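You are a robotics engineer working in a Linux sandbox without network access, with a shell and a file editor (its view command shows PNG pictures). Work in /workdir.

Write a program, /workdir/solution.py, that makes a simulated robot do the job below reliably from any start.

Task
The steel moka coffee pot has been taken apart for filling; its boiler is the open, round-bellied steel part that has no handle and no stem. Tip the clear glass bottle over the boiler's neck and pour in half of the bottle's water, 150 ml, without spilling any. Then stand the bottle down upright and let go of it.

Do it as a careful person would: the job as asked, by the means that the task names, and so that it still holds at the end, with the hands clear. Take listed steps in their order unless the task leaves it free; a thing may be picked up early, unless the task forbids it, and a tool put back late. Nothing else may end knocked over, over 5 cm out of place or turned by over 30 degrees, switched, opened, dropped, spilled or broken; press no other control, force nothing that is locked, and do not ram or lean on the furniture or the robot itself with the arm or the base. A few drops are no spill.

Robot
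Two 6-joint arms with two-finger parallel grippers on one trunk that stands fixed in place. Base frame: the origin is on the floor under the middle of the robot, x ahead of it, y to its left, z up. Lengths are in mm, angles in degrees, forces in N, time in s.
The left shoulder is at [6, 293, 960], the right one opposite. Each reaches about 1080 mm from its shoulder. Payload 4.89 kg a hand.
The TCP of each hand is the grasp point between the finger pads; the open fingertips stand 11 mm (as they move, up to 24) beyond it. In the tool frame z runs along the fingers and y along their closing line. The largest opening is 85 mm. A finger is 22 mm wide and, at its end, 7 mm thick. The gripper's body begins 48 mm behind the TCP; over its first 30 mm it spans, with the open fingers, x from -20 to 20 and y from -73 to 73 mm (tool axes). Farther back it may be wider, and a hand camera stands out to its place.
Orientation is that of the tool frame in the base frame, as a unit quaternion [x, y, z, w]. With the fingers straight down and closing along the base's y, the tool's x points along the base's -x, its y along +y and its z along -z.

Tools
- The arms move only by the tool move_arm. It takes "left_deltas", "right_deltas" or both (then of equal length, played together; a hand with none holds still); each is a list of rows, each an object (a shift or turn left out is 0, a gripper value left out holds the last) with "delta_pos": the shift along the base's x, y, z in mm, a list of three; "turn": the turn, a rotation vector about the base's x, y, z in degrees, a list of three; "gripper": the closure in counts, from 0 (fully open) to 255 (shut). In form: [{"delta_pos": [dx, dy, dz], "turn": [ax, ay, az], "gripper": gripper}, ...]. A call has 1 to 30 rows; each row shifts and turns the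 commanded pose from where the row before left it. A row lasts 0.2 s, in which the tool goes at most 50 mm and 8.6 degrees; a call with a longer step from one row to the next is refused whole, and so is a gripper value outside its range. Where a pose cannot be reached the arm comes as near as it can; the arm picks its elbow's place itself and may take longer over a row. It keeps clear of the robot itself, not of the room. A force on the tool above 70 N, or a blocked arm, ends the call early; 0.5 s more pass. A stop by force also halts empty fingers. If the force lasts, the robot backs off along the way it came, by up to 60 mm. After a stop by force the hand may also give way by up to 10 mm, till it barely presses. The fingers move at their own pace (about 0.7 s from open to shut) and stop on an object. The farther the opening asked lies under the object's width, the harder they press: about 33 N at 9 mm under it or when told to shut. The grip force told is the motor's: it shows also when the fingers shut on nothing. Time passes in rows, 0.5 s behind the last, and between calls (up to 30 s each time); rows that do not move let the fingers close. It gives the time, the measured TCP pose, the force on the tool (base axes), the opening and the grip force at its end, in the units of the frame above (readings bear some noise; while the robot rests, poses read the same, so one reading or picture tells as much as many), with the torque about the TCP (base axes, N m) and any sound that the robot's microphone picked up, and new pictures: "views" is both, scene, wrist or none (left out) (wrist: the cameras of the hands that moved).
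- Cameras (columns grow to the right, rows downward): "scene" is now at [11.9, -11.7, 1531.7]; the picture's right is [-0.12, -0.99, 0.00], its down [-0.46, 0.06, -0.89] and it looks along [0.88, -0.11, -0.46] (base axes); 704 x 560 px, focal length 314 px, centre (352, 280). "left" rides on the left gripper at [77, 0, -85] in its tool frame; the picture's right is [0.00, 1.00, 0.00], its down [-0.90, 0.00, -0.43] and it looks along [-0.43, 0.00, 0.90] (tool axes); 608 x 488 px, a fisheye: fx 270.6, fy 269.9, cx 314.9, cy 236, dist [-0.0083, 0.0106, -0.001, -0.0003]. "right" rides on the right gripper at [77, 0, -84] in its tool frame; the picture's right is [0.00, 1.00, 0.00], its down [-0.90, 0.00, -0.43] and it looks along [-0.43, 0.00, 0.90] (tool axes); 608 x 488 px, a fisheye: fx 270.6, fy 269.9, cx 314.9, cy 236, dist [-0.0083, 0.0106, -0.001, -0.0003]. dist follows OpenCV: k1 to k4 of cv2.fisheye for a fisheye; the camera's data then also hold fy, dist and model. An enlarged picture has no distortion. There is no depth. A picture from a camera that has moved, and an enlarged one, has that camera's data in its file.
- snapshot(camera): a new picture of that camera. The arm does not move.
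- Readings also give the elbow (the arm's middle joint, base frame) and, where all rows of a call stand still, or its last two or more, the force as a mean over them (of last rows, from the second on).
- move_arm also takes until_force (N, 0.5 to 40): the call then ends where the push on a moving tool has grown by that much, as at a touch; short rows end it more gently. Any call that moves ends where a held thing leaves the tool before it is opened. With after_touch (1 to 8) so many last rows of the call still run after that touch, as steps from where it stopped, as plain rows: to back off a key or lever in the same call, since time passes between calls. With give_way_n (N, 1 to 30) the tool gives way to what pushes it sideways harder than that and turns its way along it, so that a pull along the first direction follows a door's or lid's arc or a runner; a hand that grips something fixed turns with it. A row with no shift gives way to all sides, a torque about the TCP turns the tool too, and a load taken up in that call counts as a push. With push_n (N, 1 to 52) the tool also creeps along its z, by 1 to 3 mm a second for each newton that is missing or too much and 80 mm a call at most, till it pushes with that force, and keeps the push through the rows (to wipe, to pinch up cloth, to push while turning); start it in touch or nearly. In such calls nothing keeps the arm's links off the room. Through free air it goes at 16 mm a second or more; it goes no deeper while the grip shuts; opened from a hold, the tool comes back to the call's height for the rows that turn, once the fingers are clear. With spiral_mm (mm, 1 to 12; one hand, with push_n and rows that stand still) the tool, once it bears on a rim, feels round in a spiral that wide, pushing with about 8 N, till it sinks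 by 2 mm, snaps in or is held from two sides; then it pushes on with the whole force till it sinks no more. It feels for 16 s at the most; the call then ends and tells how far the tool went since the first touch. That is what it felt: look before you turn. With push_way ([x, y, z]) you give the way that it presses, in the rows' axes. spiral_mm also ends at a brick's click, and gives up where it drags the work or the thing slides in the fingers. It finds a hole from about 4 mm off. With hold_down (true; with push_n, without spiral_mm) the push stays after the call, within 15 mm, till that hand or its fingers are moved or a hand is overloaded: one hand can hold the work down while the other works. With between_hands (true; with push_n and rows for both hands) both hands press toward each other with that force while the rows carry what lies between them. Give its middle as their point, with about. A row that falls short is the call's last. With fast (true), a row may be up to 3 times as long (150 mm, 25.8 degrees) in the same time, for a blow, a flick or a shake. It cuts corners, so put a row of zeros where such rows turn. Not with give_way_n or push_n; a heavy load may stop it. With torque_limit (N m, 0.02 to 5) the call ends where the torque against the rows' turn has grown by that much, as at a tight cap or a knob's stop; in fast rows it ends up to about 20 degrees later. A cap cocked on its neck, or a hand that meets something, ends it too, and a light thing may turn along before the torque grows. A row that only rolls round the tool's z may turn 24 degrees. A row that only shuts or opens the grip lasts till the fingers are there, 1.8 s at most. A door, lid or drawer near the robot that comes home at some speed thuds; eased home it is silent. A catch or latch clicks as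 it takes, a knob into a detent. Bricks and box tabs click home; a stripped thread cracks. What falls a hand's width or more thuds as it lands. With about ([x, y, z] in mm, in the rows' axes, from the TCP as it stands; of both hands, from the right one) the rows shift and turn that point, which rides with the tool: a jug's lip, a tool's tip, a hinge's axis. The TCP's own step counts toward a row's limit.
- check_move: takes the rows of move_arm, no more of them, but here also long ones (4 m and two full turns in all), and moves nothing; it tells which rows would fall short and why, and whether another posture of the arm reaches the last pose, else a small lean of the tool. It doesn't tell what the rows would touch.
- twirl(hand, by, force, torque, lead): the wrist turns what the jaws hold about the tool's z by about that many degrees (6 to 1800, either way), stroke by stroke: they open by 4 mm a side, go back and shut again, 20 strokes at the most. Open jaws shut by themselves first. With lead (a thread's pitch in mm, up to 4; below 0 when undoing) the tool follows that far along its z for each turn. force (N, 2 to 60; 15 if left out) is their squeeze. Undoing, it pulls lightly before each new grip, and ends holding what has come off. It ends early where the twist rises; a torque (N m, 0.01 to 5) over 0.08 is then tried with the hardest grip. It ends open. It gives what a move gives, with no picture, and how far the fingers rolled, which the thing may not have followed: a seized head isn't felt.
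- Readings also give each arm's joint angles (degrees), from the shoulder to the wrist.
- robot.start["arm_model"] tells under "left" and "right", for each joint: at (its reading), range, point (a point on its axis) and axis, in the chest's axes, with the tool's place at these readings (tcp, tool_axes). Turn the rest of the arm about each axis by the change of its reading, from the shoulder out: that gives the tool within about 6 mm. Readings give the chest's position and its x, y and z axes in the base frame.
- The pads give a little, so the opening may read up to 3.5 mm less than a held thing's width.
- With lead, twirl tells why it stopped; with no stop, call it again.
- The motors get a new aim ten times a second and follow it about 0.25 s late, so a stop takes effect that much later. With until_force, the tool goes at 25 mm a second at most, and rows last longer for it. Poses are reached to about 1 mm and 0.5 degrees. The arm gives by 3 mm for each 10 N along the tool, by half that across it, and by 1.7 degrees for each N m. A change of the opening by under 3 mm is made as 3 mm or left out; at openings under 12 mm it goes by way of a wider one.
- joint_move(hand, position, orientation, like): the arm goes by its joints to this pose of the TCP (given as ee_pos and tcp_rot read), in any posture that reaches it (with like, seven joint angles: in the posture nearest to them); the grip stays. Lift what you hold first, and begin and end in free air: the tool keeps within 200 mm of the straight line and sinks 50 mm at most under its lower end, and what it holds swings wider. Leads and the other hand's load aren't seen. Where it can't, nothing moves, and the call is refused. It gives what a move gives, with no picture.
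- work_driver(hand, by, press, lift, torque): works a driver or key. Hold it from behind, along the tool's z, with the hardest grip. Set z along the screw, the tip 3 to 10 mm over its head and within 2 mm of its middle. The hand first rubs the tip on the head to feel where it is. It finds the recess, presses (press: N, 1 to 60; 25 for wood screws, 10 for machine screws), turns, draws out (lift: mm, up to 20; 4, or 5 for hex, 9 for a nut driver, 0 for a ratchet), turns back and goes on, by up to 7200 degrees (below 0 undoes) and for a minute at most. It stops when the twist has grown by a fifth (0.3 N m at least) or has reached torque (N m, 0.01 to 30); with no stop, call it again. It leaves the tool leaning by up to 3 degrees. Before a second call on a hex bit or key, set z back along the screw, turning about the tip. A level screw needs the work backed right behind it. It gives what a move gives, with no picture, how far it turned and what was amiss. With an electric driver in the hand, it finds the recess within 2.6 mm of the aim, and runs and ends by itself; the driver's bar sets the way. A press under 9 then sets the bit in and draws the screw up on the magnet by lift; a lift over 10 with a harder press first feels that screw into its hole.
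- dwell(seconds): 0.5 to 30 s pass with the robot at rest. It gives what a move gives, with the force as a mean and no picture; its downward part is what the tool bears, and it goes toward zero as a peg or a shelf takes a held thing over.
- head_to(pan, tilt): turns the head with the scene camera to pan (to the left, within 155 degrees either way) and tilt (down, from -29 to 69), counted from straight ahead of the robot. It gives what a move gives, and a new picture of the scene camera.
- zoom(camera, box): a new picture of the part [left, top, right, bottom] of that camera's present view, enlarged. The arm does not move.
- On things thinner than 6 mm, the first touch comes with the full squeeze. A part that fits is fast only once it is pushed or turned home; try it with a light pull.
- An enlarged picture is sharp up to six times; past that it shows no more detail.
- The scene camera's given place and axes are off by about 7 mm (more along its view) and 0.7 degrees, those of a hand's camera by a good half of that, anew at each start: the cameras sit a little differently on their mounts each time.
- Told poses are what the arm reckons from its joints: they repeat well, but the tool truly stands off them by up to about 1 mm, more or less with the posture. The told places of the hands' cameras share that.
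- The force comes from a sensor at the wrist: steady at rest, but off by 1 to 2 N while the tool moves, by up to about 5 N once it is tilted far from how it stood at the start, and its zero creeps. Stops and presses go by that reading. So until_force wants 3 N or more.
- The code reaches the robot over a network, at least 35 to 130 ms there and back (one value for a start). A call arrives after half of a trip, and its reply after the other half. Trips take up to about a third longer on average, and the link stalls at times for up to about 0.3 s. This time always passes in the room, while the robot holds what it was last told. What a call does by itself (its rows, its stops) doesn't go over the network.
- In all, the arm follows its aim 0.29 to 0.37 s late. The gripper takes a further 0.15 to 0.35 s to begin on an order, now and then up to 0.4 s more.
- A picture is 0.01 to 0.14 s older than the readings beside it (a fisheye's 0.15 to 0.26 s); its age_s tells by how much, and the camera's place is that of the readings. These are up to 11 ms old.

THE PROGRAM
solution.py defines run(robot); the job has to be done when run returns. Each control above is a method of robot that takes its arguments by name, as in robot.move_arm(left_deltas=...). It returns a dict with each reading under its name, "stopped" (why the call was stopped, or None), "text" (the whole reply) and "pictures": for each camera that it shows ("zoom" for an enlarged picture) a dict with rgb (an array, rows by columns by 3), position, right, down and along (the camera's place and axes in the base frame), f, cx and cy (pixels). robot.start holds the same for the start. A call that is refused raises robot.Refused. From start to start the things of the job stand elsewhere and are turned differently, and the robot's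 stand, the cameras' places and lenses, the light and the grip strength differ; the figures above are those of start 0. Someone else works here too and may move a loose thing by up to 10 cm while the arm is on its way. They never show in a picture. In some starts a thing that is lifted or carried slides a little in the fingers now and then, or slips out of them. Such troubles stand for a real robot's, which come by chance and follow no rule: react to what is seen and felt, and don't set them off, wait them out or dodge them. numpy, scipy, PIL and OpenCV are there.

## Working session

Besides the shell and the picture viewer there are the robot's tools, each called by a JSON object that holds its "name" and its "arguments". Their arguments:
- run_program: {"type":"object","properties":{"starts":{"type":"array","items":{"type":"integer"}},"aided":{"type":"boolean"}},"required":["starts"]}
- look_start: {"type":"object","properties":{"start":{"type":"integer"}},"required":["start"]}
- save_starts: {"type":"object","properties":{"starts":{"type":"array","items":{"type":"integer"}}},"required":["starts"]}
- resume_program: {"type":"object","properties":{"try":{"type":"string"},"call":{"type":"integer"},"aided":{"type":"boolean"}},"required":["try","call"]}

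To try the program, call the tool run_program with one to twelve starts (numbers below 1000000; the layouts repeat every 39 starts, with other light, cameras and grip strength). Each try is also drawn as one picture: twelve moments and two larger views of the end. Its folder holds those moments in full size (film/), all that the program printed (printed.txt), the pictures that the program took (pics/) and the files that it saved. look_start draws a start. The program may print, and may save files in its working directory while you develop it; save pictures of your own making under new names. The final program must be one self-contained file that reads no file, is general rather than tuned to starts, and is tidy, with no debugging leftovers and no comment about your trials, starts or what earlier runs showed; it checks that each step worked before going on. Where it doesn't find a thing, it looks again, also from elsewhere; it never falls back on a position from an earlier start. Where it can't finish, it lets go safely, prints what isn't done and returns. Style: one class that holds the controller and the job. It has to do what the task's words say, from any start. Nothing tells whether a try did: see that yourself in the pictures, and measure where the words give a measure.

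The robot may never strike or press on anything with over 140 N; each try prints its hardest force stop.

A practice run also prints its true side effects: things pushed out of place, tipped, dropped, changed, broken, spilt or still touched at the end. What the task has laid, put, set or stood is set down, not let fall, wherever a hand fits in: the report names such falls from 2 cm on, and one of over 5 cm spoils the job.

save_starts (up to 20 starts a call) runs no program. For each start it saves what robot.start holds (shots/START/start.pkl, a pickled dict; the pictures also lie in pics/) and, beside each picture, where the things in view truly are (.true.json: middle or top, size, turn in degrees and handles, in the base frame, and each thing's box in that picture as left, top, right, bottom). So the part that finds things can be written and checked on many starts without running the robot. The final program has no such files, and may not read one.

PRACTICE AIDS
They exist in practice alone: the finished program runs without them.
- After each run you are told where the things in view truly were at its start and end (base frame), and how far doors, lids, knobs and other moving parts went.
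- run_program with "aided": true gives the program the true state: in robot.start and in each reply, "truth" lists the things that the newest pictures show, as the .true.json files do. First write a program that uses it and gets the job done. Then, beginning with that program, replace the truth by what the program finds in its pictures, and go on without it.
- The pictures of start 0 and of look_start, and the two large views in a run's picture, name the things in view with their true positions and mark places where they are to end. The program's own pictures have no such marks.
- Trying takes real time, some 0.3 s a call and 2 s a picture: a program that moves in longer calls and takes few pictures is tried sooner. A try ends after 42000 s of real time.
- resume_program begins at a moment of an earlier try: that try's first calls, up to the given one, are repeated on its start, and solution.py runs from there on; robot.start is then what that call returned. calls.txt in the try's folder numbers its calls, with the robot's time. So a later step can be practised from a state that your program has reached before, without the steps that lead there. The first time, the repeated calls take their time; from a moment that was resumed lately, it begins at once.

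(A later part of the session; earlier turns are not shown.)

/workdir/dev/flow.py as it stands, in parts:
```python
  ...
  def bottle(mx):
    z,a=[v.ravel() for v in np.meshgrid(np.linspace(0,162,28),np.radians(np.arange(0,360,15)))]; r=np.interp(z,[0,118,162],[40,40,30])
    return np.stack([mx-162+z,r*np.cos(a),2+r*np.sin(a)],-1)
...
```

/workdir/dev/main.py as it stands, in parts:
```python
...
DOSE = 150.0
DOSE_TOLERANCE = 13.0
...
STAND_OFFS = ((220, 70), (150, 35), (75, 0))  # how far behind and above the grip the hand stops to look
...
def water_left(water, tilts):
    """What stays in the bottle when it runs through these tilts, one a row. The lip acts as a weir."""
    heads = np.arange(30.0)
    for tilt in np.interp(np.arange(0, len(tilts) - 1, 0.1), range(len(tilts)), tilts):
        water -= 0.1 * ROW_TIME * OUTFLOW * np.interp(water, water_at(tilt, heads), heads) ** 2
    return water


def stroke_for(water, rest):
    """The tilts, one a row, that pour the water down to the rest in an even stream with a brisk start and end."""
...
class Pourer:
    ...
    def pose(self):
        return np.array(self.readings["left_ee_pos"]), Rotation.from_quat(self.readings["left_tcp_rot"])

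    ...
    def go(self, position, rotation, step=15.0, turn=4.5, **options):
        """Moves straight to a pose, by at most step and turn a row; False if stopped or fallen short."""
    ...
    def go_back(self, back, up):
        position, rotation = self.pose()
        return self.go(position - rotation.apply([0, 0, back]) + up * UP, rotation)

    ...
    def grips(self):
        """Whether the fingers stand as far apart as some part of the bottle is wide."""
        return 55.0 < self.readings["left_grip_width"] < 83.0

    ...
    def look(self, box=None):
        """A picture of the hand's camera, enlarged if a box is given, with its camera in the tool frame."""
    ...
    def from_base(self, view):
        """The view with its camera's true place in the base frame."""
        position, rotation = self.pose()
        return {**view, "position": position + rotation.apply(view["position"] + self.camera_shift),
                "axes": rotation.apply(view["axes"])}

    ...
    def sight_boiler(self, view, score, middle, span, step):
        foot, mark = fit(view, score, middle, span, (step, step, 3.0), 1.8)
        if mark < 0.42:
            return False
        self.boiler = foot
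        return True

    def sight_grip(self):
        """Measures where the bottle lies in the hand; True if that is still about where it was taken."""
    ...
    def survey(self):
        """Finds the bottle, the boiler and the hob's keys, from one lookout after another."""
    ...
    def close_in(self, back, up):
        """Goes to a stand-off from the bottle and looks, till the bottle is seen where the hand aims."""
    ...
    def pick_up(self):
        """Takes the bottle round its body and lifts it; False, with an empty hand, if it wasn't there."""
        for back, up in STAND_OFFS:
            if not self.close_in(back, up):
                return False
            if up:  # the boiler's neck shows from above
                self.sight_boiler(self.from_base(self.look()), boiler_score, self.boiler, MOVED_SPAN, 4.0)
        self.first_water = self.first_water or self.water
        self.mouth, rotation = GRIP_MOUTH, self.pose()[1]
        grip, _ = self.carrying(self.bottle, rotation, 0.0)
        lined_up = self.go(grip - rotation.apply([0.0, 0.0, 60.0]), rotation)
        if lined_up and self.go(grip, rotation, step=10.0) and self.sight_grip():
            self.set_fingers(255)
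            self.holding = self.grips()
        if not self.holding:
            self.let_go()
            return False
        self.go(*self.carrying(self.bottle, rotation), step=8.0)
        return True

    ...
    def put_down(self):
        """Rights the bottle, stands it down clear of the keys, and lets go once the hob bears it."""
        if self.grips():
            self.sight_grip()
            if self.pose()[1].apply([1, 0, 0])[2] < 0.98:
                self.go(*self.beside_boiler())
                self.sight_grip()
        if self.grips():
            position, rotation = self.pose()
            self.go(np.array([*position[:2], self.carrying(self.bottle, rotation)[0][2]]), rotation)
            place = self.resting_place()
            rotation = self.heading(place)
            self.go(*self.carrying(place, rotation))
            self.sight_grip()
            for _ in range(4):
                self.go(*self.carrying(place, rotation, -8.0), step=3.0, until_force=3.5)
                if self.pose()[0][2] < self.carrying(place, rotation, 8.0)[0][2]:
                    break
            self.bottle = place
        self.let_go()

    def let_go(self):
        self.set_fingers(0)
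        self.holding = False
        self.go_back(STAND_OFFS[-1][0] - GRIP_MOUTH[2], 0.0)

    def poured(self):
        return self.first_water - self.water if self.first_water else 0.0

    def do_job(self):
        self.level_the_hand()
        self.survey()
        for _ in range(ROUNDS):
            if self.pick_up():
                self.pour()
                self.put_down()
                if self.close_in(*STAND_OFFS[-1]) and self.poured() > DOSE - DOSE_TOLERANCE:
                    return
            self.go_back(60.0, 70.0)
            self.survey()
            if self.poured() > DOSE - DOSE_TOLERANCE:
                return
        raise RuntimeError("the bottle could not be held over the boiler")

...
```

View /workdir/runs/013_start63/film.png

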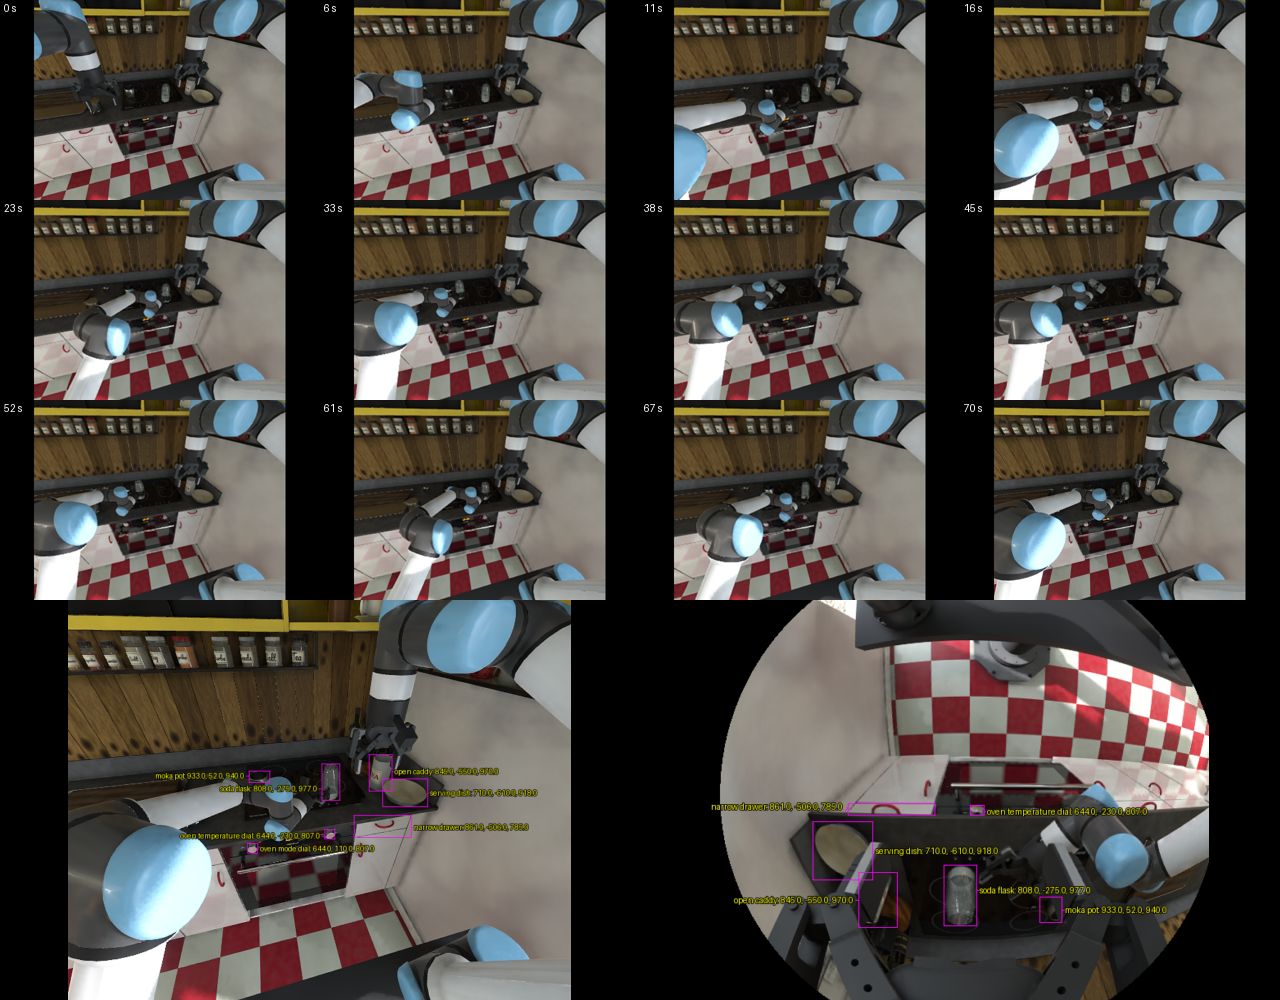

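```bash
cd /workdir/dev; python - <<'EOF'
s=open('main.py').read()
def rep(a,b):
    global s
    assert s.count(a)==1,a
    s=s.replace(a,b)
rep('''            if up:  # the boiler's neck shows from above
''','''            if up:  # the boiler may have been moved into the way; its neck shows only from above
''')
rep('''        """Rights the bottle, stands it down clear of the keys, and lets go once the hob bears it."""
''','''        """Rights the bottle, stands it clear of the keys and lets go once the hob bears it; False if it was lost."""
''')
rep('''            self.bottle = place
        self.let_go()
''','''            self.bottle = place
        kept = self.grips()
        self.let_go()
        return kept
''')
rep('''                self.put_down()
                if self.close_in(*STAND_OFFS[-1]) and self.poured() > DOSE - DOSE_TOLERANCE:
                    return
            self.go_back(60.0, 70.0)
            self.survey()
            if self.poured() > DOSE - DOSE_TOLERANCE:
                return
''','''                if self.put_down() and self.close_in(*STAND_OFFS[-1]) and self.poured_enough():
                    return
            self.go_back(60.0, 70.0)
            self.survey()
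            if self.poured_enough():
                return
''')
rep('''    def do_job(self):
''','''    def poured_enough(self):
        return self.poured() > DOSE - DOSE_TOLERANCE

    def do_job(self):
''')
open('main.py','w').write(s)
EOF
python - <<'EOF'
from main import *
for w,r in ((302,152),(250,152),(200,152),(177,152),(166,152),(400,250),(220,70)):
    t=stroke_for(w,r); print(w,r,len(t),np.round(t,0),'left %.0f'%water_left(w,t),'maxstep %.1f'%np.abs(np.diff(t)).max())
EOF
awk 'length>120' main.py; python -m pyflakes main.py 2>/dev/null; sed -n '/# The steps/,$p' main.py
```

```text
302 152 21 [56. 62. 70. 79. 79. 80. 81. 81. 82. 83. 84. 84. 85. 86. 86. 87. 88. 80.
 71. 63. 56.] left 152 maxstep 8.3
250 152 17 [56. 57. 65. 74. 82. 83. 83. 84. 85. 86. 87. 87. 88. 80. 72. 63. 56.] left 152 maxstep 8.3
200 152 13 [56. 60. 68. 77. 85. 86. 86. 87. 88. 80. 71. 63. 56.] left 152 maxstep 8.3
177 152 11 [56. 63. 71. 79. 88. 89. 81. 73. 64. 56. 56.] left 152 maxstep 8.3
166 152 10 [56. 62. 70. 78. 87. 88. 79. 71. 63. 56.] left 152 maxstep 8.3
400 250 21 [56. 56. 64. 73. 73. 74. 75. 76. 76. 77. 78. 78. 79. 80. 80. 81. 82. 74.
 65. 57. 56.] left 250 maxstep 8.3
220 70 23 [56. 59. 67. 75. 84. 84. 85. 86. 87. 87. 88. 89. 90. 90. 91. 92. 93. 94.
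 86. 77. 69. 61. 56.] left 70 maxstep 8.3
    """For round things: foot, axis, the directions to the camera and to the right, and the camera's range and height."""
        raise RuntimeError("no " + ("upright bottle" if not bottle else "boiler" if not boiler else "hob") + " was found")
            if not (self.sight_grip() and self.sight_boiler(self.from_base(self.look()), score, self.boiler, span, 3.0)):
    # The steps

    def level_the_hand(self):
        for position in ([520, 130, 1150], [500, 220, 1190], [460, 300, 1220]):
            try:
                if self.call("joint_move", hand="left", position=position, like=LEVEL_POSTURE,
                             orientation=level_hand(-15, 15).as_quat().tolist()):
                    return
            except self.robot.Refused:
                continue
        raise RuntimeError("the hand could not be turned level")

    def survey(self):
        """Finds the bottle, the boiler and the hob's keys, from one lookout after another."""
        bottle = boiler = False
        for position, yaw, pitch in LOOKOUTS:
            self.go(np.array(position), level_hand(yaw, pitch), step=35.0, turn=7.0)
            view = self.look_past_fingers(WIDE_BOX)
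            bottle = bottle or self.sight_bottle(view, WORKTOP, WORKTOP_SPAN, 6.0, least=0.61)
            boiler = boiler or self.sight_boiler(view, boiler_score, WORKTOP, WORKTOP_SPAN, 6.0)
            self.keys_x = self.keys_x or key_row(view, WORKTOP[2] + 4.0)
            if bottle and boiler and self.keys_x:
                return
        raise RuntimeError("no " + ("upright bottle" if not bottle else "boiler" if not boiler else "hob") + " was found")

    def close_in(self, back, up):
        """Goes to a stand-off from the bottle and looks, till the bottle is seen where the hand aims."""
        for _ in range(4):
            aim, rotation = self.bottle, self.heading(self.bottle)
            if not self.go(aim + rotation.apply([GRIP_HEIGHT + up, 0.0, -back]), rotation, step=25.0):
                return False
            if not self.sight_bottle(self.look_past_fingers(NEAR_BOX), aim, MOVED_SPAN, 3.0, least=0.52):
                return False
            if np.linalg.norm(self.bottle - aim) < 0.07 * back:
                return True
        return False

    def pick_up(self):
        """Takes the bottle round its body and lifts it; False, with an empty hand, if it wasn't there."""
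        for back, up in STAND_OFFS:
            if not self.close_in(back, up):
                return False
            if up:  # the boiler may have been moved into the way; its neck shows only from above
                self.sight_boiler(self.from_base(self.look()), boiler_score, self.boiler, MOVED_SPAN, 4.0)
        self.first_water = self.first_water or self.water
        self.mouth, rotation = GRIP_MOUTH, self.pose()[1]
        grip, _ = self.carrying(self.bottle, rotation, 0.0)
        lined_up = self.go(grip - rotation.apply([0.0, 0.0, 60.0]), rotation)
        if lined_up and self.go(grip, rotation, step=10.0) and self.sight_grip():
            self.set_fingers(255)
            self.holding = self.grips()
        if not self.holding:
            self.let_go()
            return False
        self.go(*self.carrying(self.bottle, rotation), step=8.0)
        return True

    def aim(self, pose, score, span):
        """Goes to a pose by the boiler and checks grip and boiler, till both are as the pose took them to be."""
        for _ in range(3):
            if not (self.go(*pose()) and self.grips()):
                return False
            if not (self.sight_grip() and self.sight_boiler(self.from_base(self.look()), score, self.boiler, span, 3.0)):
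                return False
            if np.linalg.norm(pose()[0] - self.pose()[0]) < 12.0:
                return True
        return False

    def pour(self):
        """Carries the bottle to the boiler and pours what is missing, unless grip or aim is in doubt."""
        tilts = stroke_for(self.water, self.first_water - DOSE)
        if (self.grips() and self.sight_grip()
                and self.aim(self.beside_boiler, boiler_score, MOVED_SPAN)
                and self.aim(lambda: self.over_neck(AIM_TILT), neck_score, (15.0, 15.0, 3.0))
                and self.go(*self.over_neck(AIM_TILT))):
            if not self.follow([self.over_neck(tilt) for tilt in tilts[1:]]):
                self.go(*self.over_neck(AIM_TILT), turn=ROW_TURN)

    def put_down(self):
        """Rights the bottle, stands it clear of the keys and lets go once the hob bears it; False if it was lost."""
        if self.grips():
            self.sight_grip()
            if self.pose()[1].apply([1, 0, 0])[2] < 0.98:
                self.go(*self.beside_boiler())
                self.sight_grip()
        if self.grips():
            position, rotation = self.pose()
            self.go(np.array([*position[:2], self.carrying(self.bottle, rotation)[0][2]]), rotation)
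            place = self.resting_place()
            rotation = self.heading(place)
            self.go(*self.carrying(place, rotation))
            self.sight_grip()
            for _ in range(4):
                self.go(*self.carrying(place, rotation, -8.0), step=3.0, until_force=3.5)
                if self.pose()[0][2] < self.carrying(place, rotation, 8.0)[0][2]:
                    break
            self.bottle = place
        kept = self.grips()
        self.let_go()
        return kept

    def let_go(self):
        self.set_fingers(0)
        self.holding = False
        self.go_back(STAND_OFFS[-1][0] - GRIP_MOUTH[2], 0.0)

    def poured(self):
        return self.first_water - self.water if self.first_water else 0.0

    def poured_enough(self):
        return self.poured() > DOSE - DOSE_TOLERANCE

    def do_job(self):
        self.level_the_hand()
        self.survey()
        for _ in range(ROUNDS):
            if self.pick_up():
                self.pour()
                if self.put_down() and self.close_in(*STAND_OFFS[-1]) and self.poured_enough():
                    return
            self.go_back(60.0, 70.0)
            self.survey()
            if self.poured_enough():
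                return
        raise RuntimeError("the bottle could not be held over the boiler")

    def run(self):
        try:
            self.do_job()
        except (RuntimeError, self.robot.Refused) as trouble:
            print(f"Not done: {trouble}. {self.poured():.0f} of {DOSE:.0f} ml have left the bottle.")
            if self.holding:
                self.put_down()
        else:
            verdict = "Done" if self.poured() < DOSE + DOSE_TOLERANCE else "Not done, too much"
            print(f"{verdict}: poured {self.poured():.0f} of {self.first_water:.0f} ml; the bottle stands upright.")
        self.go_back(60.0, 70.0)


def run(robot):
    Pourer(robot).run()
```

```bash
cd /workdir/dev; python - <<'EOF'
s=open('main.py').read()
def rep(a,b):
    global s
    assert s.count(a)==1,a
    s=s.replace(a,b)
rep('''"""For round things: foot, axis, the directions to the camera and to the right, and the camera's range and height."""''',
    '''"""For round things: foot, axis, the ways to the camera and to the right, and the camera's range and height."""''')
rep('''        raise RuntimeError("no " + ("upright bottle" if not bottle else "boiler" if not boiler else "hob") + " was found")
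''','''        missing = "upright bottle" if not bottle else "boiler" if not boiler else "hob"
        raise RuntimeError(f"no {missing} was found")
''')
rep('''            if not (self.go(*pose()) and self.grips()):
                return False
            if not (self.sight_grip() and self.sight_boiler(self.from_base(self.look()), score, self.boiler, span, 3.0)):
''','''            if not (self.go(*pose()) and self.grips() and self.sight_grip()):
                return False
            if not self.sight_boiler(self.from_base(self.look()), score, self.boiler, span, 3.0):
''')
rep('''{trouble}. {self.poured():.0f} of {DOSE:.0f} ml have left the bottle.")''','''{trouble}. At the last look, {self.poured():.0f} of {DOSE:.0f} ml had left the bottle.")''')
open('main.py','w').write(s)
EOF
awk 'length>120' main.py; cp main.py ../solution.py; cd ..; python -c "import solution; print('ok')"; grep -nE "truth|open\(|pickle|_LOG" solution.py; wc -l solution.py; rm -rf __pycache__
```

```text
ok
582 solution.py
```

{"name": "run_program", "arguments": {"starts": [28,29,30,31,32,33,34,35,36,37,38], "aided": false}}

```text
start 28: the program ran to its end; ended at 62 s after 37 calls; force stops 0; side effects: none; picture: runs/014_start28/film.png
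truly, at the start (base frame, mm): soda flask middle [780.0, -150.0, 977.0], turned 180.0 degrees; moka pot middle [876.0, 85.0, 940.0], turned 91.0 degrees
truly, at the end (base frame, mm): soda flask middle [801.0, -152.0, 977.0], turned -179.0 degrees; moka pot middle [876.0, 85.0, 940.0], turned 91.0 degrees; hob two zone key middle [744.0, -110.0, 896.0], slid to -0.0 (shut 0.0, open 2.0); hob three zone key middle [744.0, -150.0, 896.0], slid to -0.0 (shut 0.0, open 2.0); hob four zone key middle [744.0, -190.0, 896.0], slid to -0.0 (shut 0.0, open 2.0); oven temperature dial middle [644.0, -130.0, 807.0], turned to -0.0 degrees (shut 0.0, open 260.0); oven mode dial middle [644.0, 210.0, 807.0], turned to 0.0 degrees (shut 0.0, open 270.0); open caddy middle [855.0, -450.0, 970.0], turned -170.0 degrees
truly, parts that move: oven mode dial turns from 0 (shut) to 270 (open) degrees: 0 at the start, 0 to 0 on the way, 0 at the end; moka pot lid turns from 0 (shut) to 105 (open) degrees: -0 at the start, -0 to -0 on the way, -0 at the end; oven temperature dial turns from 0 (shut) to 260 (open) degrees: -0 at the start, -0 to -0 on the way, -0 at the end; hob four zone key slides from 0 (shut) to 2 (open) mm: -0 at the start, -0 to -0 on the way, -0 at the end; hob power key slides from 0 (shut) to 2 (open) mm: -0 at the start, -0 to -0 on the way, -0 at the end; hob minus key slides from 0 (shut) to 2 (open) mm: -0 at the start, -0 to -0 on the way, -0 at the end; hob plus key slides from 0 (shut) to 2 (open) mm: -0 at the start, -0 to -0 on the way, -0 at the end; hob one zone key slides from 0 (shut) to 2 (open) mm: -0 at the start, -0 to -0 on the way, -0 at the end
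Done: poured 145 of 303 ml; the bottle stands upright.

start 29: the program ran to its end; ended at 65 s after 37 calls; force stops 0; side effects: none; picture: runs/014_start29/film.png
truly, at the start (base frame, mm): soda flask middle [780.0, -150.0, 977.0], turned 180.0 degrees; moka pot middle [929.0, 130.0, 940.0], turned 48.0 degrees; hob four zone key middle [744.0, -190.0, 896.0], slid to -0.0 (shut 0.0, open 2.0); hob two zone key middle [744.0, -110.0, 896.0], slid to -0.0 (shut 0.0, open 2.0); hob one zone key middle [744.0, -70.0, 896.0], slid to -0.0 (shut 0.0, open 2.0); oven temperature dial middle [644.0, -130.0, 807.0], turned to 0.0 degrees (shut 0.0, open 260.0)
truly, at the end (base frame, mm): soda flask middle [799.0, -150.0, 977.0], turned -179.0 degrees; moka pot middle [929.0, 130.0, 940.0], turned 48.0 degrees; hob one zone key middle [744.0, -70.0, 896.0], slid to -0.0 (shut 0.0, open 2.0); hob two zone key middle [744.0, -110.0, 896.0], slid to -0.0 (shut 0.0, open 2.0); hob three zone key middle [744.0, -150.0, 896.0], slid to -0.0 (shut 0.0, open 2.0); hob four zone key middle [744.0, -190.0, 896.0], slid to -0.0 (shut 0.0, open 2.0); oven temperature dial middle [644.0, -130.0, 807.0], turned to 0.0 degrees (shut 0.0, open 260.0); oven mode dial middle [644.0, 210.0, 807.0], turned to 0.0 degrees (shut 0.0, open 270.0); open caddy middle [850.0, -450.0, 970.0], turned -170.0 degrees
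truly, parts that move: hob four zone key slides from 0 (shut) to 2 (open) mm: -0 at the start, -0 to -0 on the way, -0 at the end; hob two zone key slides from 0 (shut) to 2 (open) mm: -0 at the start, -0 to -0 on the way, -0 at the end; hob one zone key slides from 0 (shut) to 2 (open) mm: -0 at the start, -0 to -0 on the way, -0 at the end; oven temperature dial turns from 0 (shut) to 260 (open) degrees: 0 at the start, 0 to 0 on the way, 0 at the end; hob power key slides from 0 (shut) to 2 (open) mm: -0 at the start, -0 to -0 on the way, -0 at the end; oven mode dial turns from 0 (shut) to 270 (open) degrees: 0 at the start, 0 to 0 on the way, 0 at the end; moka pot lid turns from 0 (shut) to 105 (open) degrees: -0 at the start, -0 to -0 on the way, -0 at the end; hob minus key slides from 0 (shut) to 2 (open) mm: -0 at the start, -0 to -0 on the way, -0 at the end
Done: poured 151 of 303 ml; the bottle stands upright.

start 30: the program ran to its end; ended at 66 s after 37 calls; force stops 0; side effects: none; picture: runs/014_start30/film.png
truly, at the start (base frame, mm): soda flask middle [780.0, -200.0, 977.0], turned 180.0 degrees; moka pot middle [861.0, 42.0, 940.0], turned -123.0 degrees
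truly, at the end (base frame, mm): soda flask middle [799.0, -201.0, 977.0], turned 180.0 degrees; moka pot middle [861.0, 42.0, 940.0], turned -123.0 degrees; hob two zone key middle [744.0, -160.0, 896.0], slid to -0.0 (shut 0.0, open 2.0); hob three zone key middle [744.0, -200.0, 896.0], slid to -0.0 (shut 0.0, open 2.0); hob minus key middle [744.0, -20.0, 896.0], slid to -0.0 (shut 0.0, open 2.0); hob four zone key middle [744.0, -240.0, 896.0], slid to -0.0 (shut 0.0, open 2.0); oven temperature dial middle [644.0, -180.0, 807.0], turned to -0.0 degrees (shut 0.0, open 260.0); oven mode dial middle [644.0, 160.0, 807.0], turned to 0.0 degrees (shut 0.0, open 270.0)
truly, parts that move: oven mode dial turns from 0 (shut) to 270 (open) degrees: 0 at the start, 0 to 0 on the way, 0 at the end; moka pot lid turns from 0 (shut) to 105 (open) degrees: -0 at the start, -0 to -0 on the way, -0 at the end; oven temperature dial turns from 0 (shut) to 260 (open) degrees: -0 at the start, -0 to -0 on the way, -0 at the end; hob power key slides from 0 (shut) to 2 (open) mm: -0 at the start, -0 to -0 on the way, -0 at the end; hob minus key slides from 0 (shut) to 2 (open) mm: -0 at the start, -0 to -0 on the way, -0 at the end; hob plus key slides from 0 (shut) to 2 (open) mm: -0 at the start, -0 to -0 on the way, -0 at the end; hob one zone key slides from 0 (shut) to 2 (open) mm: -0 at the start, -0 to -0 on the way, -0 at the end; hob two zone key slides from 0 (shut) to 2 (open) mm: -0 at the start, -0 to -0 on the way, -0 at the end
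Done: poured 149 of 304 ml; the bottle stands upright.

start 31: the program ran to its end; ended at 60 s after 37 calls; force stops 0; side effects: none; picture: runs/014_start31/film.png
truly, at the start (base frame, mm): soda flask middle [775.0, -133.0, 977.0], turned -59.0 degrees; moka pot middle [878.0, 83.0, 940.0], turned -20.0 degrees; hob four zone key middle [744.0, -190.0, 896.0], slid to -0.0 (shut 0.0, open 2.0); ramekin middle [510.0, -585.0, 1442.0], turned 180.0 degrees; serving dish middle [709.0, -510.0, 918.0], turned 180.0 degrees; espresso cup middle [615.0, -567.0, 1457.0], turned 105.0 degrees; hob three zone key middle [744.0, -150.0, 894.0], slid to 1.5 (shut 0.0, open 2.0); open caddy middle [844.0, -450.0, 970.0], turned -170.0 degrees; sugar bowl middle [730.0, -585.0, 1450.0], turned 180.0 degrees; hob one zone key middle [744.0, -70.0, 896.0], slid to -0.0 (shut 0.0, open 2.0); oven temperature dial middle [644.0, -130.0, 807.0], turned to 0.0 degrees (shut 0.0, open 260.0); teapot middle [358.0, -585.0, 1465.0], turned -20.0 degrees
truly, at the end (base frame, mm): soda flask middle [802.0, -133.0, 977.0], turned -61.0 degrees; moka pot middle [878.0, 83.0, 940.0], turned -20.0 degrees; hob one zone key middle [744.0, -70.0, 896.0], slid to -0.0 (shut 0.0, open 2.0); hob plus key middle [744.0, -10.0, 896.0], slid to -0.0 (shut 0.0, open 2.0); hob two zone key middle [744.0, -110.0, 896.0], slid to -0.0 (shut 0.0, open 2.0); hob three zone key middle [744.0, -150.0, 896.0], slid to -0.0 (shut 0.0, open 2.0); hob four zone key middle [744.0, -190.0, 896.0], slid to -0.0 (shut 0.0, open 2.0); oven temperature dial middle [644.0, -130.0, 807.0], turned to 0.0 degrees (shut 0.0, open 260.0); oven mode dial middle [644.0, 210.0, 807.0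], turned to 0.0 degrees (shut 0.0, open 270.0); ramekin middle [510.0, -585.0, 1442.0], turned 180.0 degrees; serving dish middle [709.0, -510.0, 918.0], turned 180.0 degrees; espresso cup middle [615.0, -567.0, 1457.0], turned 105.0 degrees; open caddy middle [844.0, -450.0, 970.0], turned -170.0 degrees; sugar bowl middle [730.0, -585.0, 1450.0], turned 180.0 degrees; teapot middle [358.0, -585.0, 1465.0], turned -20.0 degrees
truly, parts that move: hob four zone key slides from 0 (shut) to 2 (open) mm: -0 at the start, -0 to -0 on the way, -0 at the end; hob three zone key slides from 0 (shut) to 2 (open) mm: 1.5 at the start, -0 to 1.5 on the way, -0 at the end; hob one zone key slides from 0 (shut) to 2 (open) mm: -0 at the start, -0 to -0 on the way, -0 at the end; oven temperature dial turns from 0 (shut) to 260 (open) degrees: 0 at the start, 0 to 0 on the way, 0 at the end; hob power key slides from 0 (shut) to 2 (open) mm: -0 at the start, -0 to -0 on the way, -0 at the end; hob minus key slides from 0 (shut) to 2 (open) mm: -0 at the start, -0 to -0 on the way, -0 at the end; hob plus key slides from 0 (shut) to 2 (open) mm: -0 at the start, -0 to -0 on the way, -0 at the end; oven mode dial turns from 0 (shut) to 270 (open) degrees: 0 at the start, 0 to 0 on the way, 0 at the end
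Done: poured 149 of 304 ml; the bottle stands upright.

start 32: the program ran to its end; ended at 61 s after 37 calls; force stops 0; side effects: none; picture: runs/014_start32/film.png
truly, at the start (base frame, mm): soda flask middle [780.0, -200.0, 977.0], turned 180.0 degrees; moka pot middle [891.0, -42.0, 940.0], turned -103.0 degrees; hob four zone key middle [744.0, -240.0, 896.0], slid to -0.0 (shut 0.0, open 2.0); hob two zone key middle [744.0, -160.0, 896.0], slid to -0.0 (shut 0.0, open 2.0); ramekin middle [510.0, -635.0, 1442.0], turned 180.0 degrees; hob one zone key middle [744.0, -120.0, 896.0], slid to -0.0 (shut 0.0, open 2.0)
truly, at the end (base frame, mm): soda flask middle [801.0, -201.0, 977.0], turned 180.0 degrees; moka pot middle [891.0, -42.0, 940.0], turned -103.0 degrees; hob one zone key middle [744.0, -120.0, 896.0], slid to -0.0 (shut 0.0, open 2.0); hob two zone key middle [744.0, -160.0, 896.0], slid to -0.0 (shut 0.0, open 2.0); hob three zone key middle [744.0, -200.0, 896.0], slid to -0.0 (shut 0.0, open 2.0); hob four zone key middle [744.0, -240.0, 896.0], slid to -0.0 (shut 0.0, open 2.0); oven temperature dial middle [644.0, -180.0, 807.0], turned to 0.0 degrees (shut 0.0, open 260.0); oven mode dial middle [644.0, 160.0, 807.0], turned to 0.0 degrees (shut 0.0, open 270.0); open caddy middle [865.0, -500.0, 970.0], turned -170.0 degrees; ramekin middle [510.0, -635.0, 1442.0], turned 180.0 degrees; espresso cup middle [615.0, -617.0, 1457.0], turned 105.0 degrees
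truly, parts that move: hob four zone key slides from 0 (shut) to 2 (open) mm: -0 at the start, -0 to -0 on the way, -0 at the end; hob two zone key slides from 0 (shut) to 2 (open) mm: -0 at the start, -0 to -0 on the way, -0 at the end; hob one zone key slides from 0 (shut) to 2 (open) mm: -0 at the start, -0 to -0 on the way, -0 at the end; hob power key slides from 0 (shut) to 2 (open) mm: -0 at the start, -0 to -0 on the way, -0 at the end; oven mode dial turns from 0 (shut) to 270 (open) degrees: 0 at the start, 0 to 0 on the way, 0 at the end; hob minus key slides from 0 (shut) to 2 (open) mm: -0 at the start, -0 to -0 on the way, -0 at the end; moka pot lid turns from 0 (shut) to 105 (open) degrees: -0 at the start, -0 to -0 on the way, -0 at the end; oven temperature dial turns from 0 (shut) to 260 (open) degrees: 0 at the start, 0 to 0 on the way, 0 at the end
Done: poured 152 of 303 ml; the bottle stands upright.

start 33: the program ran to its end; ended at 105 s after 61 calls; force stops 0; side effects: none; picture: runs/014_start33/film.png
truly, at the start (base frame, mm): soda flask middle [780.0, -150.0, 977.0], turned 180.0 degrees; moka pot middle [905.0, 85.0, 940.0], turned -105.0 degrees; ramekin middle [510.0, -585.0, 1442.0], turned 180.0 degrees; hob four zone key middle [744.0, -190.0, 896.0], slid to -0.0 (shut 0.0, open 2.0); espresso cup middle [615.0, -567.0, 1457.0], turned 105.0 degrees; oven temperature dial middle [644.0, -130.0, 807.0], turned to 0.0 degrees (shut 0.0, open 260.0)
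truly, at the end (base frame, mm): soda flask middle [849.0, -192.0, 977.0], turned 174.0 degrees; moka pot middle [905.0, 85.0, 940.0], turned -105.0 degrees; hob three zone key middle [744.0, -150.0, 896.0], slid to -0.0 (shut 0.0, open 2.0); hob four zone key middle [744.0, -190.0, 896.0], slid to -0.0 (shut 0.0, open 2.0); oven temperature dial middle [644.0, -130.0, 807.0], turned to 0.0 degrees (shut 0.0, open 260.0); open caddy middle [890.0, -450.0, 970.0], turned -170.0 degrees; ramekin middle [510.0, -585.0, 1442.0], turned 180.0 degrees; narrow drawer middle [861.0, -406.0, 785.0], slid to 0.0 (shut 0.0, open 405.0); oven mode dial middle [644.0, 210.0, 807.0], turned to 0.0 degrees (shut 0.0, open 270.0); serving dish middle [755.0, -510.0, 918.0], turned 180.0 degrees; espresso cup middle [615.0, -567.0, 1457.0], turned 105.0 degrees; black jug middle [1039.0, -433.0, 1025.0], turned 160.0 degrees
truly, parts that move: hob four zone key slides from 0 (shut) to 2 (open) mm: -0 at the start, -0 to -0 on the way, -0 at the end; oven temperature dial turns from 0 (shut) to 260 (open) degrees: 0 at the start, 0 to 0 on the way, 0 at the end; hob power key slides from 0 (shut) to 2 (open) mm: -0 at the start, -0 to -0 on the way, -0 at the end; hob minus key slides from 0 (shut) to 2 (open) mm: -0 at the start, -0 to -0 on the way, -0 at the end; hob plus key slides from 0 (shut) to 2 (open) mm: -0 at the start, -0 to -0 on the way, -0 at the end; oven mode dial turns from 0 (shut) to 270 (open) degrees: 0 at the start, 0 to 0 on the way, 0 at the end; moka pot lid turns from 0 (shut) to 105 (open) degrees: -0 at the start, -0 to -0 on the way, -0 at the end; hob one zone key slides from 0 (shut) to 2 (open) mm: -0 at the start, -0 to -0 on the way, -0 at the end
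Done: poured 149 of 302 ml; the bottle stands upright.

start 34: the program ran to its end; ended at 63 s after 37 calls; force stops 0; side effects: none; picture: runs/014_start34/film.png
truly, at the start (base frame, mm): soda flask middle [780.0, -150.0, 977.0], turned 180.0 degrees; moka pot middle [821.0, 108.0, 940.0], turned 84.0 degrees; hob four zone key middle [744.0, -190.0, 896.0], slid to -0.0 (shut 0.0, open 2.0); hob two zone key middle [744.0, -110.0, 896.0], slid to -0.0 (shut 0.0, open 2.0); hob one zone key middle [744.0, -70.0, 896.0], slid to -0.0 (shut 0.0, open 2.0); oven temperature dial middle [644.0, -130.0, 807.0], turned to 0.0 degrees (shut 0.0, open 260.0); serving dish middle [704.0, -510.0, 918.0], turned 180.0 degrees
truly, at the end (base frame, mm): soda flask middle [800.0, -150.0, 977.0], turned -179.0 degrees; moka pot middle [821.0, 108.0, 940.0], turned 84.0 degrees; hob one zone key middle [744.0, -70.0, 896.0], slid to -0.0 (shut 0.0, open 2.0); hob two zone key middle [744.0, -110.0, 896.0], slid to -0.0 (shut 0.0, open 2.0); hob three zone key middle [744.0, -150.0, 896.0], slid to -0.0 (shut 0.0, open 2.0); hob minus key middle [744.0, 30.0, 896.0], slid to -0.0 (shut 0.0, open 2.0); hob four zone key middle [744.0, -190.0, 896.0], slid to -0.0 (shut 0.0, open 2.0); oven temperature dial middle [644.0, -130.0, 807.0], turned to 0.0 degrees (shut 0.0, open 260.0); oven mode dial middle [644.0, 210.0, 807.0], turned to 0.0 degrees (shut 0.0, open 270.0); open caddy middle [839.0, -450.0, 970.0], turned -170.0 degrees; serving dish middle [704.0, -510.0, 918.0], turned 180.0 degrees; espresso cup middle [615.0, -567.0, 1457.0], turned 105.0 degrees
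truly, parts that move: hob four zone key slides from 0 (shut) to 2 (open) mm: -0 at the start, -0 to -0 on the way, -0 at the end; hob two zone key slides from 0 (shut) to 2 (open) mm: -0 at the start, -0 to -0 on the way, -0 at the end; hob one zone key slides from 0 (shut) to 2 (open) mm: -0 at the start, -0 to -0 on the way, -0 at the end; oven temperature dial turns from 0 (shut) to 260 (open) degrees: 0 at the start, 0 to 0 on the way, 0 at the end; hob power key slides from 0 (shut) to 2 (open) mm: -0 at the start, -0 to -0 on the way, -0 at the end; oven mode dial turns from 0 (shut) to 270 (open) degrees: 0 at the start, 0 to 0 on the way, 0 at the end; moka pot lid turns from 0 (shut) to 105 (open) degrees: -0 at the start, -0 to -0 on the way, -0 at the end; hob minus key slides from 0 (shut) to 2 (open) mm: -0 at the start, -0 to -0 on the way, -0 at the end
Done: poured 145 of 303 ml; the bottle stands upright.

start 35: the program ran to its end; ended at 67 s after 39 calls; force stops 0; side effects: none; picture: runs/014_start35/film.png
truly, at the start (base frame, mm): soda flask middle [780.0, -200.0, 977.0], turned 180.0 degrees; moka pot middle [905.0, 35.0, 940.0], turned -105.0 degrees; hob four zone key middle [744.0, -240.0, 896.0], slid to -0.0 (shut 0.0, open 2.0); hob two zone key middle [744.0, -160.0, 896.0], slid to -0.0 (shut 0.0, open 2.0); oven temperature dial middle [644.0, -180.0, 807.0], turned to -0.0 degrees (shut 0.0, open 260.0); espresso cup middle [615.0, -617.0, 1457.0], turned 105.0 degrees
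truly, at the end (base frame, mm): soda flask middle [809.0, -203.0, 977.0], turned 178.0 degrees; moka pot middle [905.0, 35.0, 940.0], turned -105.0 degrees; hob two zone key middle [744.0, -160.0, 896.0], slid to -0.0 (shut 0.0, open 2.0); hob three zone key middle [744.0, -200.0, 896.0], slid to -0.0 (shut 0.0, open 2.0); hob four zone key middle [744.0, -240.0, 896.0], slid to -0.0 (shut 0.0, open 2.0); oven temperature dial middle [644.0, -180.0, 807.0], turned to -0.0 degrees (shut 0.0, open 260.0); oven mode dial middle [644.0, 160.0, 807.0], turned to -0.0 degrees (shut 0.0, open 270.0); open caddy middle [890.0, -500.0, 970.0], turned -170.0 degrees; espresso cup middle [615.0, -617.0, 1457.0], turned 105.0 degrees; narrow drawer middle [861.0, -456.0, 785.0], slid to 0.0 (shut 0.0, open 405.0)
truly, parts that move: hob four zone key slides from 0 (shut) to 2 (open) mm: -0 at the start, -0 to -0 on the way, -0 at the end; hob two zone key slides from 0 (shut) to 2 (open) mm: -0 at the start, -0 to -0 on the way, -0 at the end; oven temperature dial turns from 0 (shut) to 260 (open) degrees: -0 at the start, -0 to -0 on the way, -0 at the end; hob power key slides from 0 (shut) to 2 (open) mm: -0 at the start, -0 to -0 on the way, -0 at the end; oven mode dial turns from 0 (shut) to 270 (open) degrees: -0 at the start, -0 to -0 on the way, -0 at the end; moka pot lid turns from 0 (shut) to 105 (open) degrees: -0 at the start, -0 to -0 on the way, -0 at the end; hob minus key slides from 0 (shut) to 2 (open) mm: -0 at the start, -0 to -0 on the way, -0 at the end; hob plus key slides from 0 (shut) to 2 (open) mm: -0 at the start, -0 to -0 on the way, -0 at the end
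Done: poured 151 of 303 ml; the bottle stands upright.

start 36: the program ran to its end; ended at 60 s after 37 calls; force stops 0; side effects: none; picture: runs/014_start36/film.png
truly, at the start (base frame, mm): soda flask middle [830.0, -100.0, 977.0], turned 180.0 degrees; moka pot middle [902.0, 55.0, 940.0], turned -57.0 degrees; hob four zone key middle [794.0, -140.0, 896.0], slid to -0.0 (shut 0.0, open 2.0); hob two zone key middle [794.0, -60.0, 896.0], slid to -0.0 (shut 0.0, open 2.0); espresso cup middle [665.0, -517.0, 1457.0], turned 105.0 degrees; oven temperature dial middle [694.0, -80.0, 807.0], turned to 0.0 degrees (shut 0.0, open 260.0); serving dish middle [755.0, -460.0, 918.0], turned 180.0 degrees; hob one zone key middle [794.0, -20.0, 896.0], slid to -0.0 (shut 0.0, open 2.0)
truly, at the end (base frame, mm): soda flask middle [853.0, -101.0, 977.0], turned -175.0 degrees; moka pot middle [902.0, 55.0, 940.0], turned -57.0 degrees; hob one zone key middle [794.0, -20.0, 896.0], slid to -0.0 (shut 0.0, open 2.0); hob two zone key middle [794.0, -60.0, 896.0], slid to -0.0 (shut 0.0, open 2.0); hob three zone key middle [794.0, -100.0, 896.0], slid to -0.0 (shut 0.0, open 2.0); hob four zone key middle [794.0, -140.0, 896.0], slid to -0.0 (shut 0.0, open 2.0); oven temperature dial middle [694.0, -80.0, 807.0], turned to 0.0 degrees (shut 0.0, open 260.0); oven mode dial middle [694.0, 260.0, 807.0], turned to 0.0 degrees (shut 0.0, open 270.0); open caddy middle [890.0, -400.0, 970.0], turned -170.0 degrees; espresso cup middle [665.0, -517.0, 1457.0], turned 105.0 degrees; serving dish middle [755.0, -460.0, 918.0], turned 180.0 degrees; narrow drawer middle [911.0, -356.0, 785.0], slid to 0.0 (shut 0.0, open 405.0)
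truly, parts that move: hob four zone key slides from 0 (shut) to 2 (open) mm: -0 at the start, -0 to -0 on the way, -0 at the end; hob two zone key slides from 0 (shut) to 2 (open) mm: -0 at the start, -0 to -0 on the way, -0 at the end; oven temperature dial turns from 0 (shut) to 260 (open) degrees: 0 at the start, 0 to 0 on the way, 0 at the end; hob one zone key slides from 0 (shut) to 2 (open) mm: -0 at the start, -0 to -0 on the way, -0 at the end; hob power key slides from 0 (shut) to 2 (open) mm: -0 at the start, -0 to -0 on the way, -0 at the end; hob minus key slides from 0 (shut) to 2 (open) mm: -0 at the start, -0 to -0 on the way, -0 at the end; oven mode dial turns from 0 (shut) to 270 (open) degrees: 0 at the start, 0 to 0 on the way, 0 at the end; hob plus key slides from 0 (shut) to 2 (open) mm: -0 at the start, -0 to -0 on the way, -0 at the end
Done: poured 155 of 302 ml; the bottle stands upright.

start 37: the program ran to its end; ended at 63 s after 37 calls; force stops 0; side effects: none; picture: runs/014_start37/film.png
truly, at the start (base frame, mm): soda flask middle [780.0, -150.0, 977.0], turned 180.0 degrees; moka pot middle [940.0, 97.0, 940.0], turned -86.0 degrees; radio volume dial middle [162.0, -553.0, 1269.0], turned to 0.0 degrees (shut 0.0, open 200.0)
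truly, at the end (base frame, mm): soda flask middle [802.0, -151.0, 977.0], turned -179.0 degrees; moka pot middle [940.0, 97.0, 940.0], turned -86.0 degrees; hob two zone key middle [744.0, -110.0, 896.0], slid to -0.0 (shut 0.0, open 2.0); hob three zone key middle [744.0, -150.0, 896.0], slid to -0.0 (shut 0.0, open 2.0); hob four zone key middle [744.0, -190.0, 896.0], slid to -0.0 (shut 0.0, open 2.0); oven temperature dial middle [644.0, -130.0, 807.0], turned to 0.0 degrees (shut 0.0, open 260.0); oven mode dial middle [644.0, 210.0, 807.0], turned to 0.0 degrees (shut 0.0, open 270.0); open caddy middle [830.0, -450.0, 970.0], turned -170.0 degrees; radio volume dial middle [162.0, -553.0, 1269.0], turned to 0.0 degrees (shut 0.0, open 200.0)
truly, parts that move: radio volume dial turns from 0 (shut) to 200 (open) degrees: 0 at the start, 0 to 0 on the way, 0 at the end; oven mode dial turns from 0 (shut) to 270 (open) degrees: 0 at the start, 0 to 0 on the way, 0 at the end; moka pot lid turns from 0 (shut) to 105 (open) degrees: -0 at the start, -0 to -0 on the way, -0 at the end; oven temperature dial turns from 0 (shut) to 260 (open) degrees: 0 at the start, 0 to 0 on the way, 0 at the end; hob power key slides from 0 (shut) to 2 (open) mm: -0 at the start, -0 to -0 on the way, -0 at the end; hob minus key slides from 0 (shut) to 2 (open) mm: -0 at the start, -0 to -0 on the way, -0 at the end; hob plus key slides from 0 (shut) to 2 (open) mm: -0 at the start, -0 to -0 on the way, -0 at the end; hob one zone key slides from 0 (shut) to 2 (open) mm: -0 at the start, -0 to -0 on the way, -0 at the end
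Done: poured 157 of 301 ml; the bottle stands upright.

start 38: the program ran to its end; ended at 63 s after 37 calls; force stops 0; side effects: none; picture: runs/014_start38/film.png
truly, at the start (base frame, mm): soda flask middle [830.0, -100.0, 977.0], turned 180.0 degrees; moka pot middle [917.0, 144.0, 940.0], turned -137.0 degrees
truly, at the end (base frame, mm): soda flask middle [850.0, -100.0, 977.0], turned -178.0 degrees; moka pot middle [917.0, 144.0, 940.0], turned -137.0 degrees; hob two zone key middle [794.0, -60.0, 896.0], slid to -0.0 (shut 0.0, open 2.0); hob three zone key middle [794.0, -100.0, 896.0], slid to -0.0 (shut 0.0, open 2.0); hob minus key middle [794.0, 80.0, 896.0], slid to -0.0 (shut 0.0, open 2.0); hob four zone key middle [794.0, -140.0, 896.0], slid to -0.0 (shut 0.0, open 2.0); oven temperature dial middle [694.0, -80.0, 807.0], turned to 0.0 degrees (shut 0.0, open 260.0); oven mode dial middle [694.0, 260.0, 807.0], turned to -0.0 degrees (shut 0.0, open 270.0); open caddy middle [875.0, -400.0, 970.0], turned -170.0 degrees; serving dish middle [740.0, -460.0, 918.0], turned 180.0 degrees; narrow drawer middle [911.0, -356.0, 785.0], slid to 0.0 (shut 0.0, open 405.0)
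truly, parts that move: hob plus key slides from 0 (shut) to 2 (open) mm: -0 at the start, -0 to -0 on the way, -0 at the end; hob one zone key slides from 0 (shut) to 2 (open) mm: -0 at the start, -0 to -0 on the way, -0 at the end; oven mode dial turns from 0 (shut) to 270 (open) degrees: -0 at the start, -0 to -0 on the way, -0 at the end; hob two zone key slides from 0 (shut) to 2 (open) mm: -0 at the start, -0 to -0 on the way, -0 at the end; oven temperature dial turns from 0 (shut) to 260 (open) degrees: 0 at the start, 0 to 0 on the way, 0 at the end; hob four zone key slides from 0 (shut) to 2 (open) mm: -0 at the start, -0 to -0 on the way, -0 at the end; hob minus key slides from 0 (shut) to 2 (open) mm: -0 at the start, -0 to -0 on the way, -0 at the end; hob power key slides from 0 (shut) to 2 (open) mm: -0 at the start, -0 to -0 on the way, -0 at the end
Done: poured 154 of 302 ml; the bottle stands upright.
```

```bash
cd /workdir; cmp solution.py dev/main.py && echo same; cmp solution.py runs/014_start33/solution.py && echo same; cut -c1-170 runs/014_start33/calls.txt; ls runs/014_start33/pics | tr '\n' ' '
```

```text
same
same
1 4.5 s joint_move
2 5.8 s move_arm
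3 6.0 s zoom
4 10.1 s move_arm
5 10.2 s zoom
6 11.5 s snapshot
7 13.9 s move_arm
8 14.0 s zoom
9 15.5 s snapshot
10 17.9 s move_arm
11 18.2 s zoom
12 20.2 s move_arm
13 22.4 s move_arm
14 22.5 s zoom
15 25.3 s move_arm
16 27.7 s move_arm
17 27.9 s zoom
18 29.1 s zoom
19 31.0 s move_arm
20 32.0 s move_arm
21 32.1 s zoom
22 37.0 s move_arm
23 39.0 s move_arm
24 40.7 s move_arm
25 42.9 s move_arm
26 45.2 s move_arm
27 45.3 s zoom
28 49.7 s move_arm
29 49.9 s zoom
30 51.1 s snapshot
31 53.4 s move_arm
32 53.6 s zoom
33 54.8 s snapshot
34 57.2 s move_arm
35 57.3 s zoom
36 59.5 s move_arm
37 61.4 s move_arm
38 61.5 s zoom
39 64.6 s move_arm
40 66.3 s move_arm
41 66.5 s zoom
42 70.9 s move_arm
43 71.1 s zoom
44 72.2 s snapshot
45 76.4 s move_arm
46 76.6 s zoom
47 77.7 s snapshot
48 78.7 s move_arm
49 83.4 s move_arm
50 83.5 s zoom
51 87.8 s move_arm
52 88.0 s zoom
53 89.8 s move_arm
54 93.1 s move_arm
55 93.3 s zoom
56 97.9 s move_arm
57 99.3 s move_arm
58 101.0 s move_arm
59 101.9 s move_arm
60 102.1 s zoom
61 105.1 s move_arm
000_left.json 000_left.png 000_right.json 000_right.png 000_scene.json 000_scene.png 004_zoom.json 004_zoom.png 006_zoom.json 006_zoom.png 007_left.json 007_left.png 010_zoom.json 010_zoom.png 011_left.json 011_left.png 014_zoom.json 014_zoom.png 017_zoom.json 017_zoom.png 021_zoom.json 021_zoom.png 022_zoom.json 022_zoom.png 026_zoom.json 026_zoom.png 034_zoom.json 034_zoom.png 037_zoom.json 037_zoom.png 038_left.json 038_left.png 040_zoom.json 040_zoom.png 041_left.json 041_left.png 044_zoom.json 044_zoom.png 048_zoom.json 048_zoom.png 051_zoom.json 051_zoom.png 054_zoom.json 054_zoom.png 055_left.json 055_left.png 058_zoom.json 058_zoom.png 059_left.json 059_left.png 064_zoom.json 064_zoom.png 066_zoom.json 066_zoom.png 070_zoom.json 070_zoom.png 076_zoom.json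 076_zoom.png 
```

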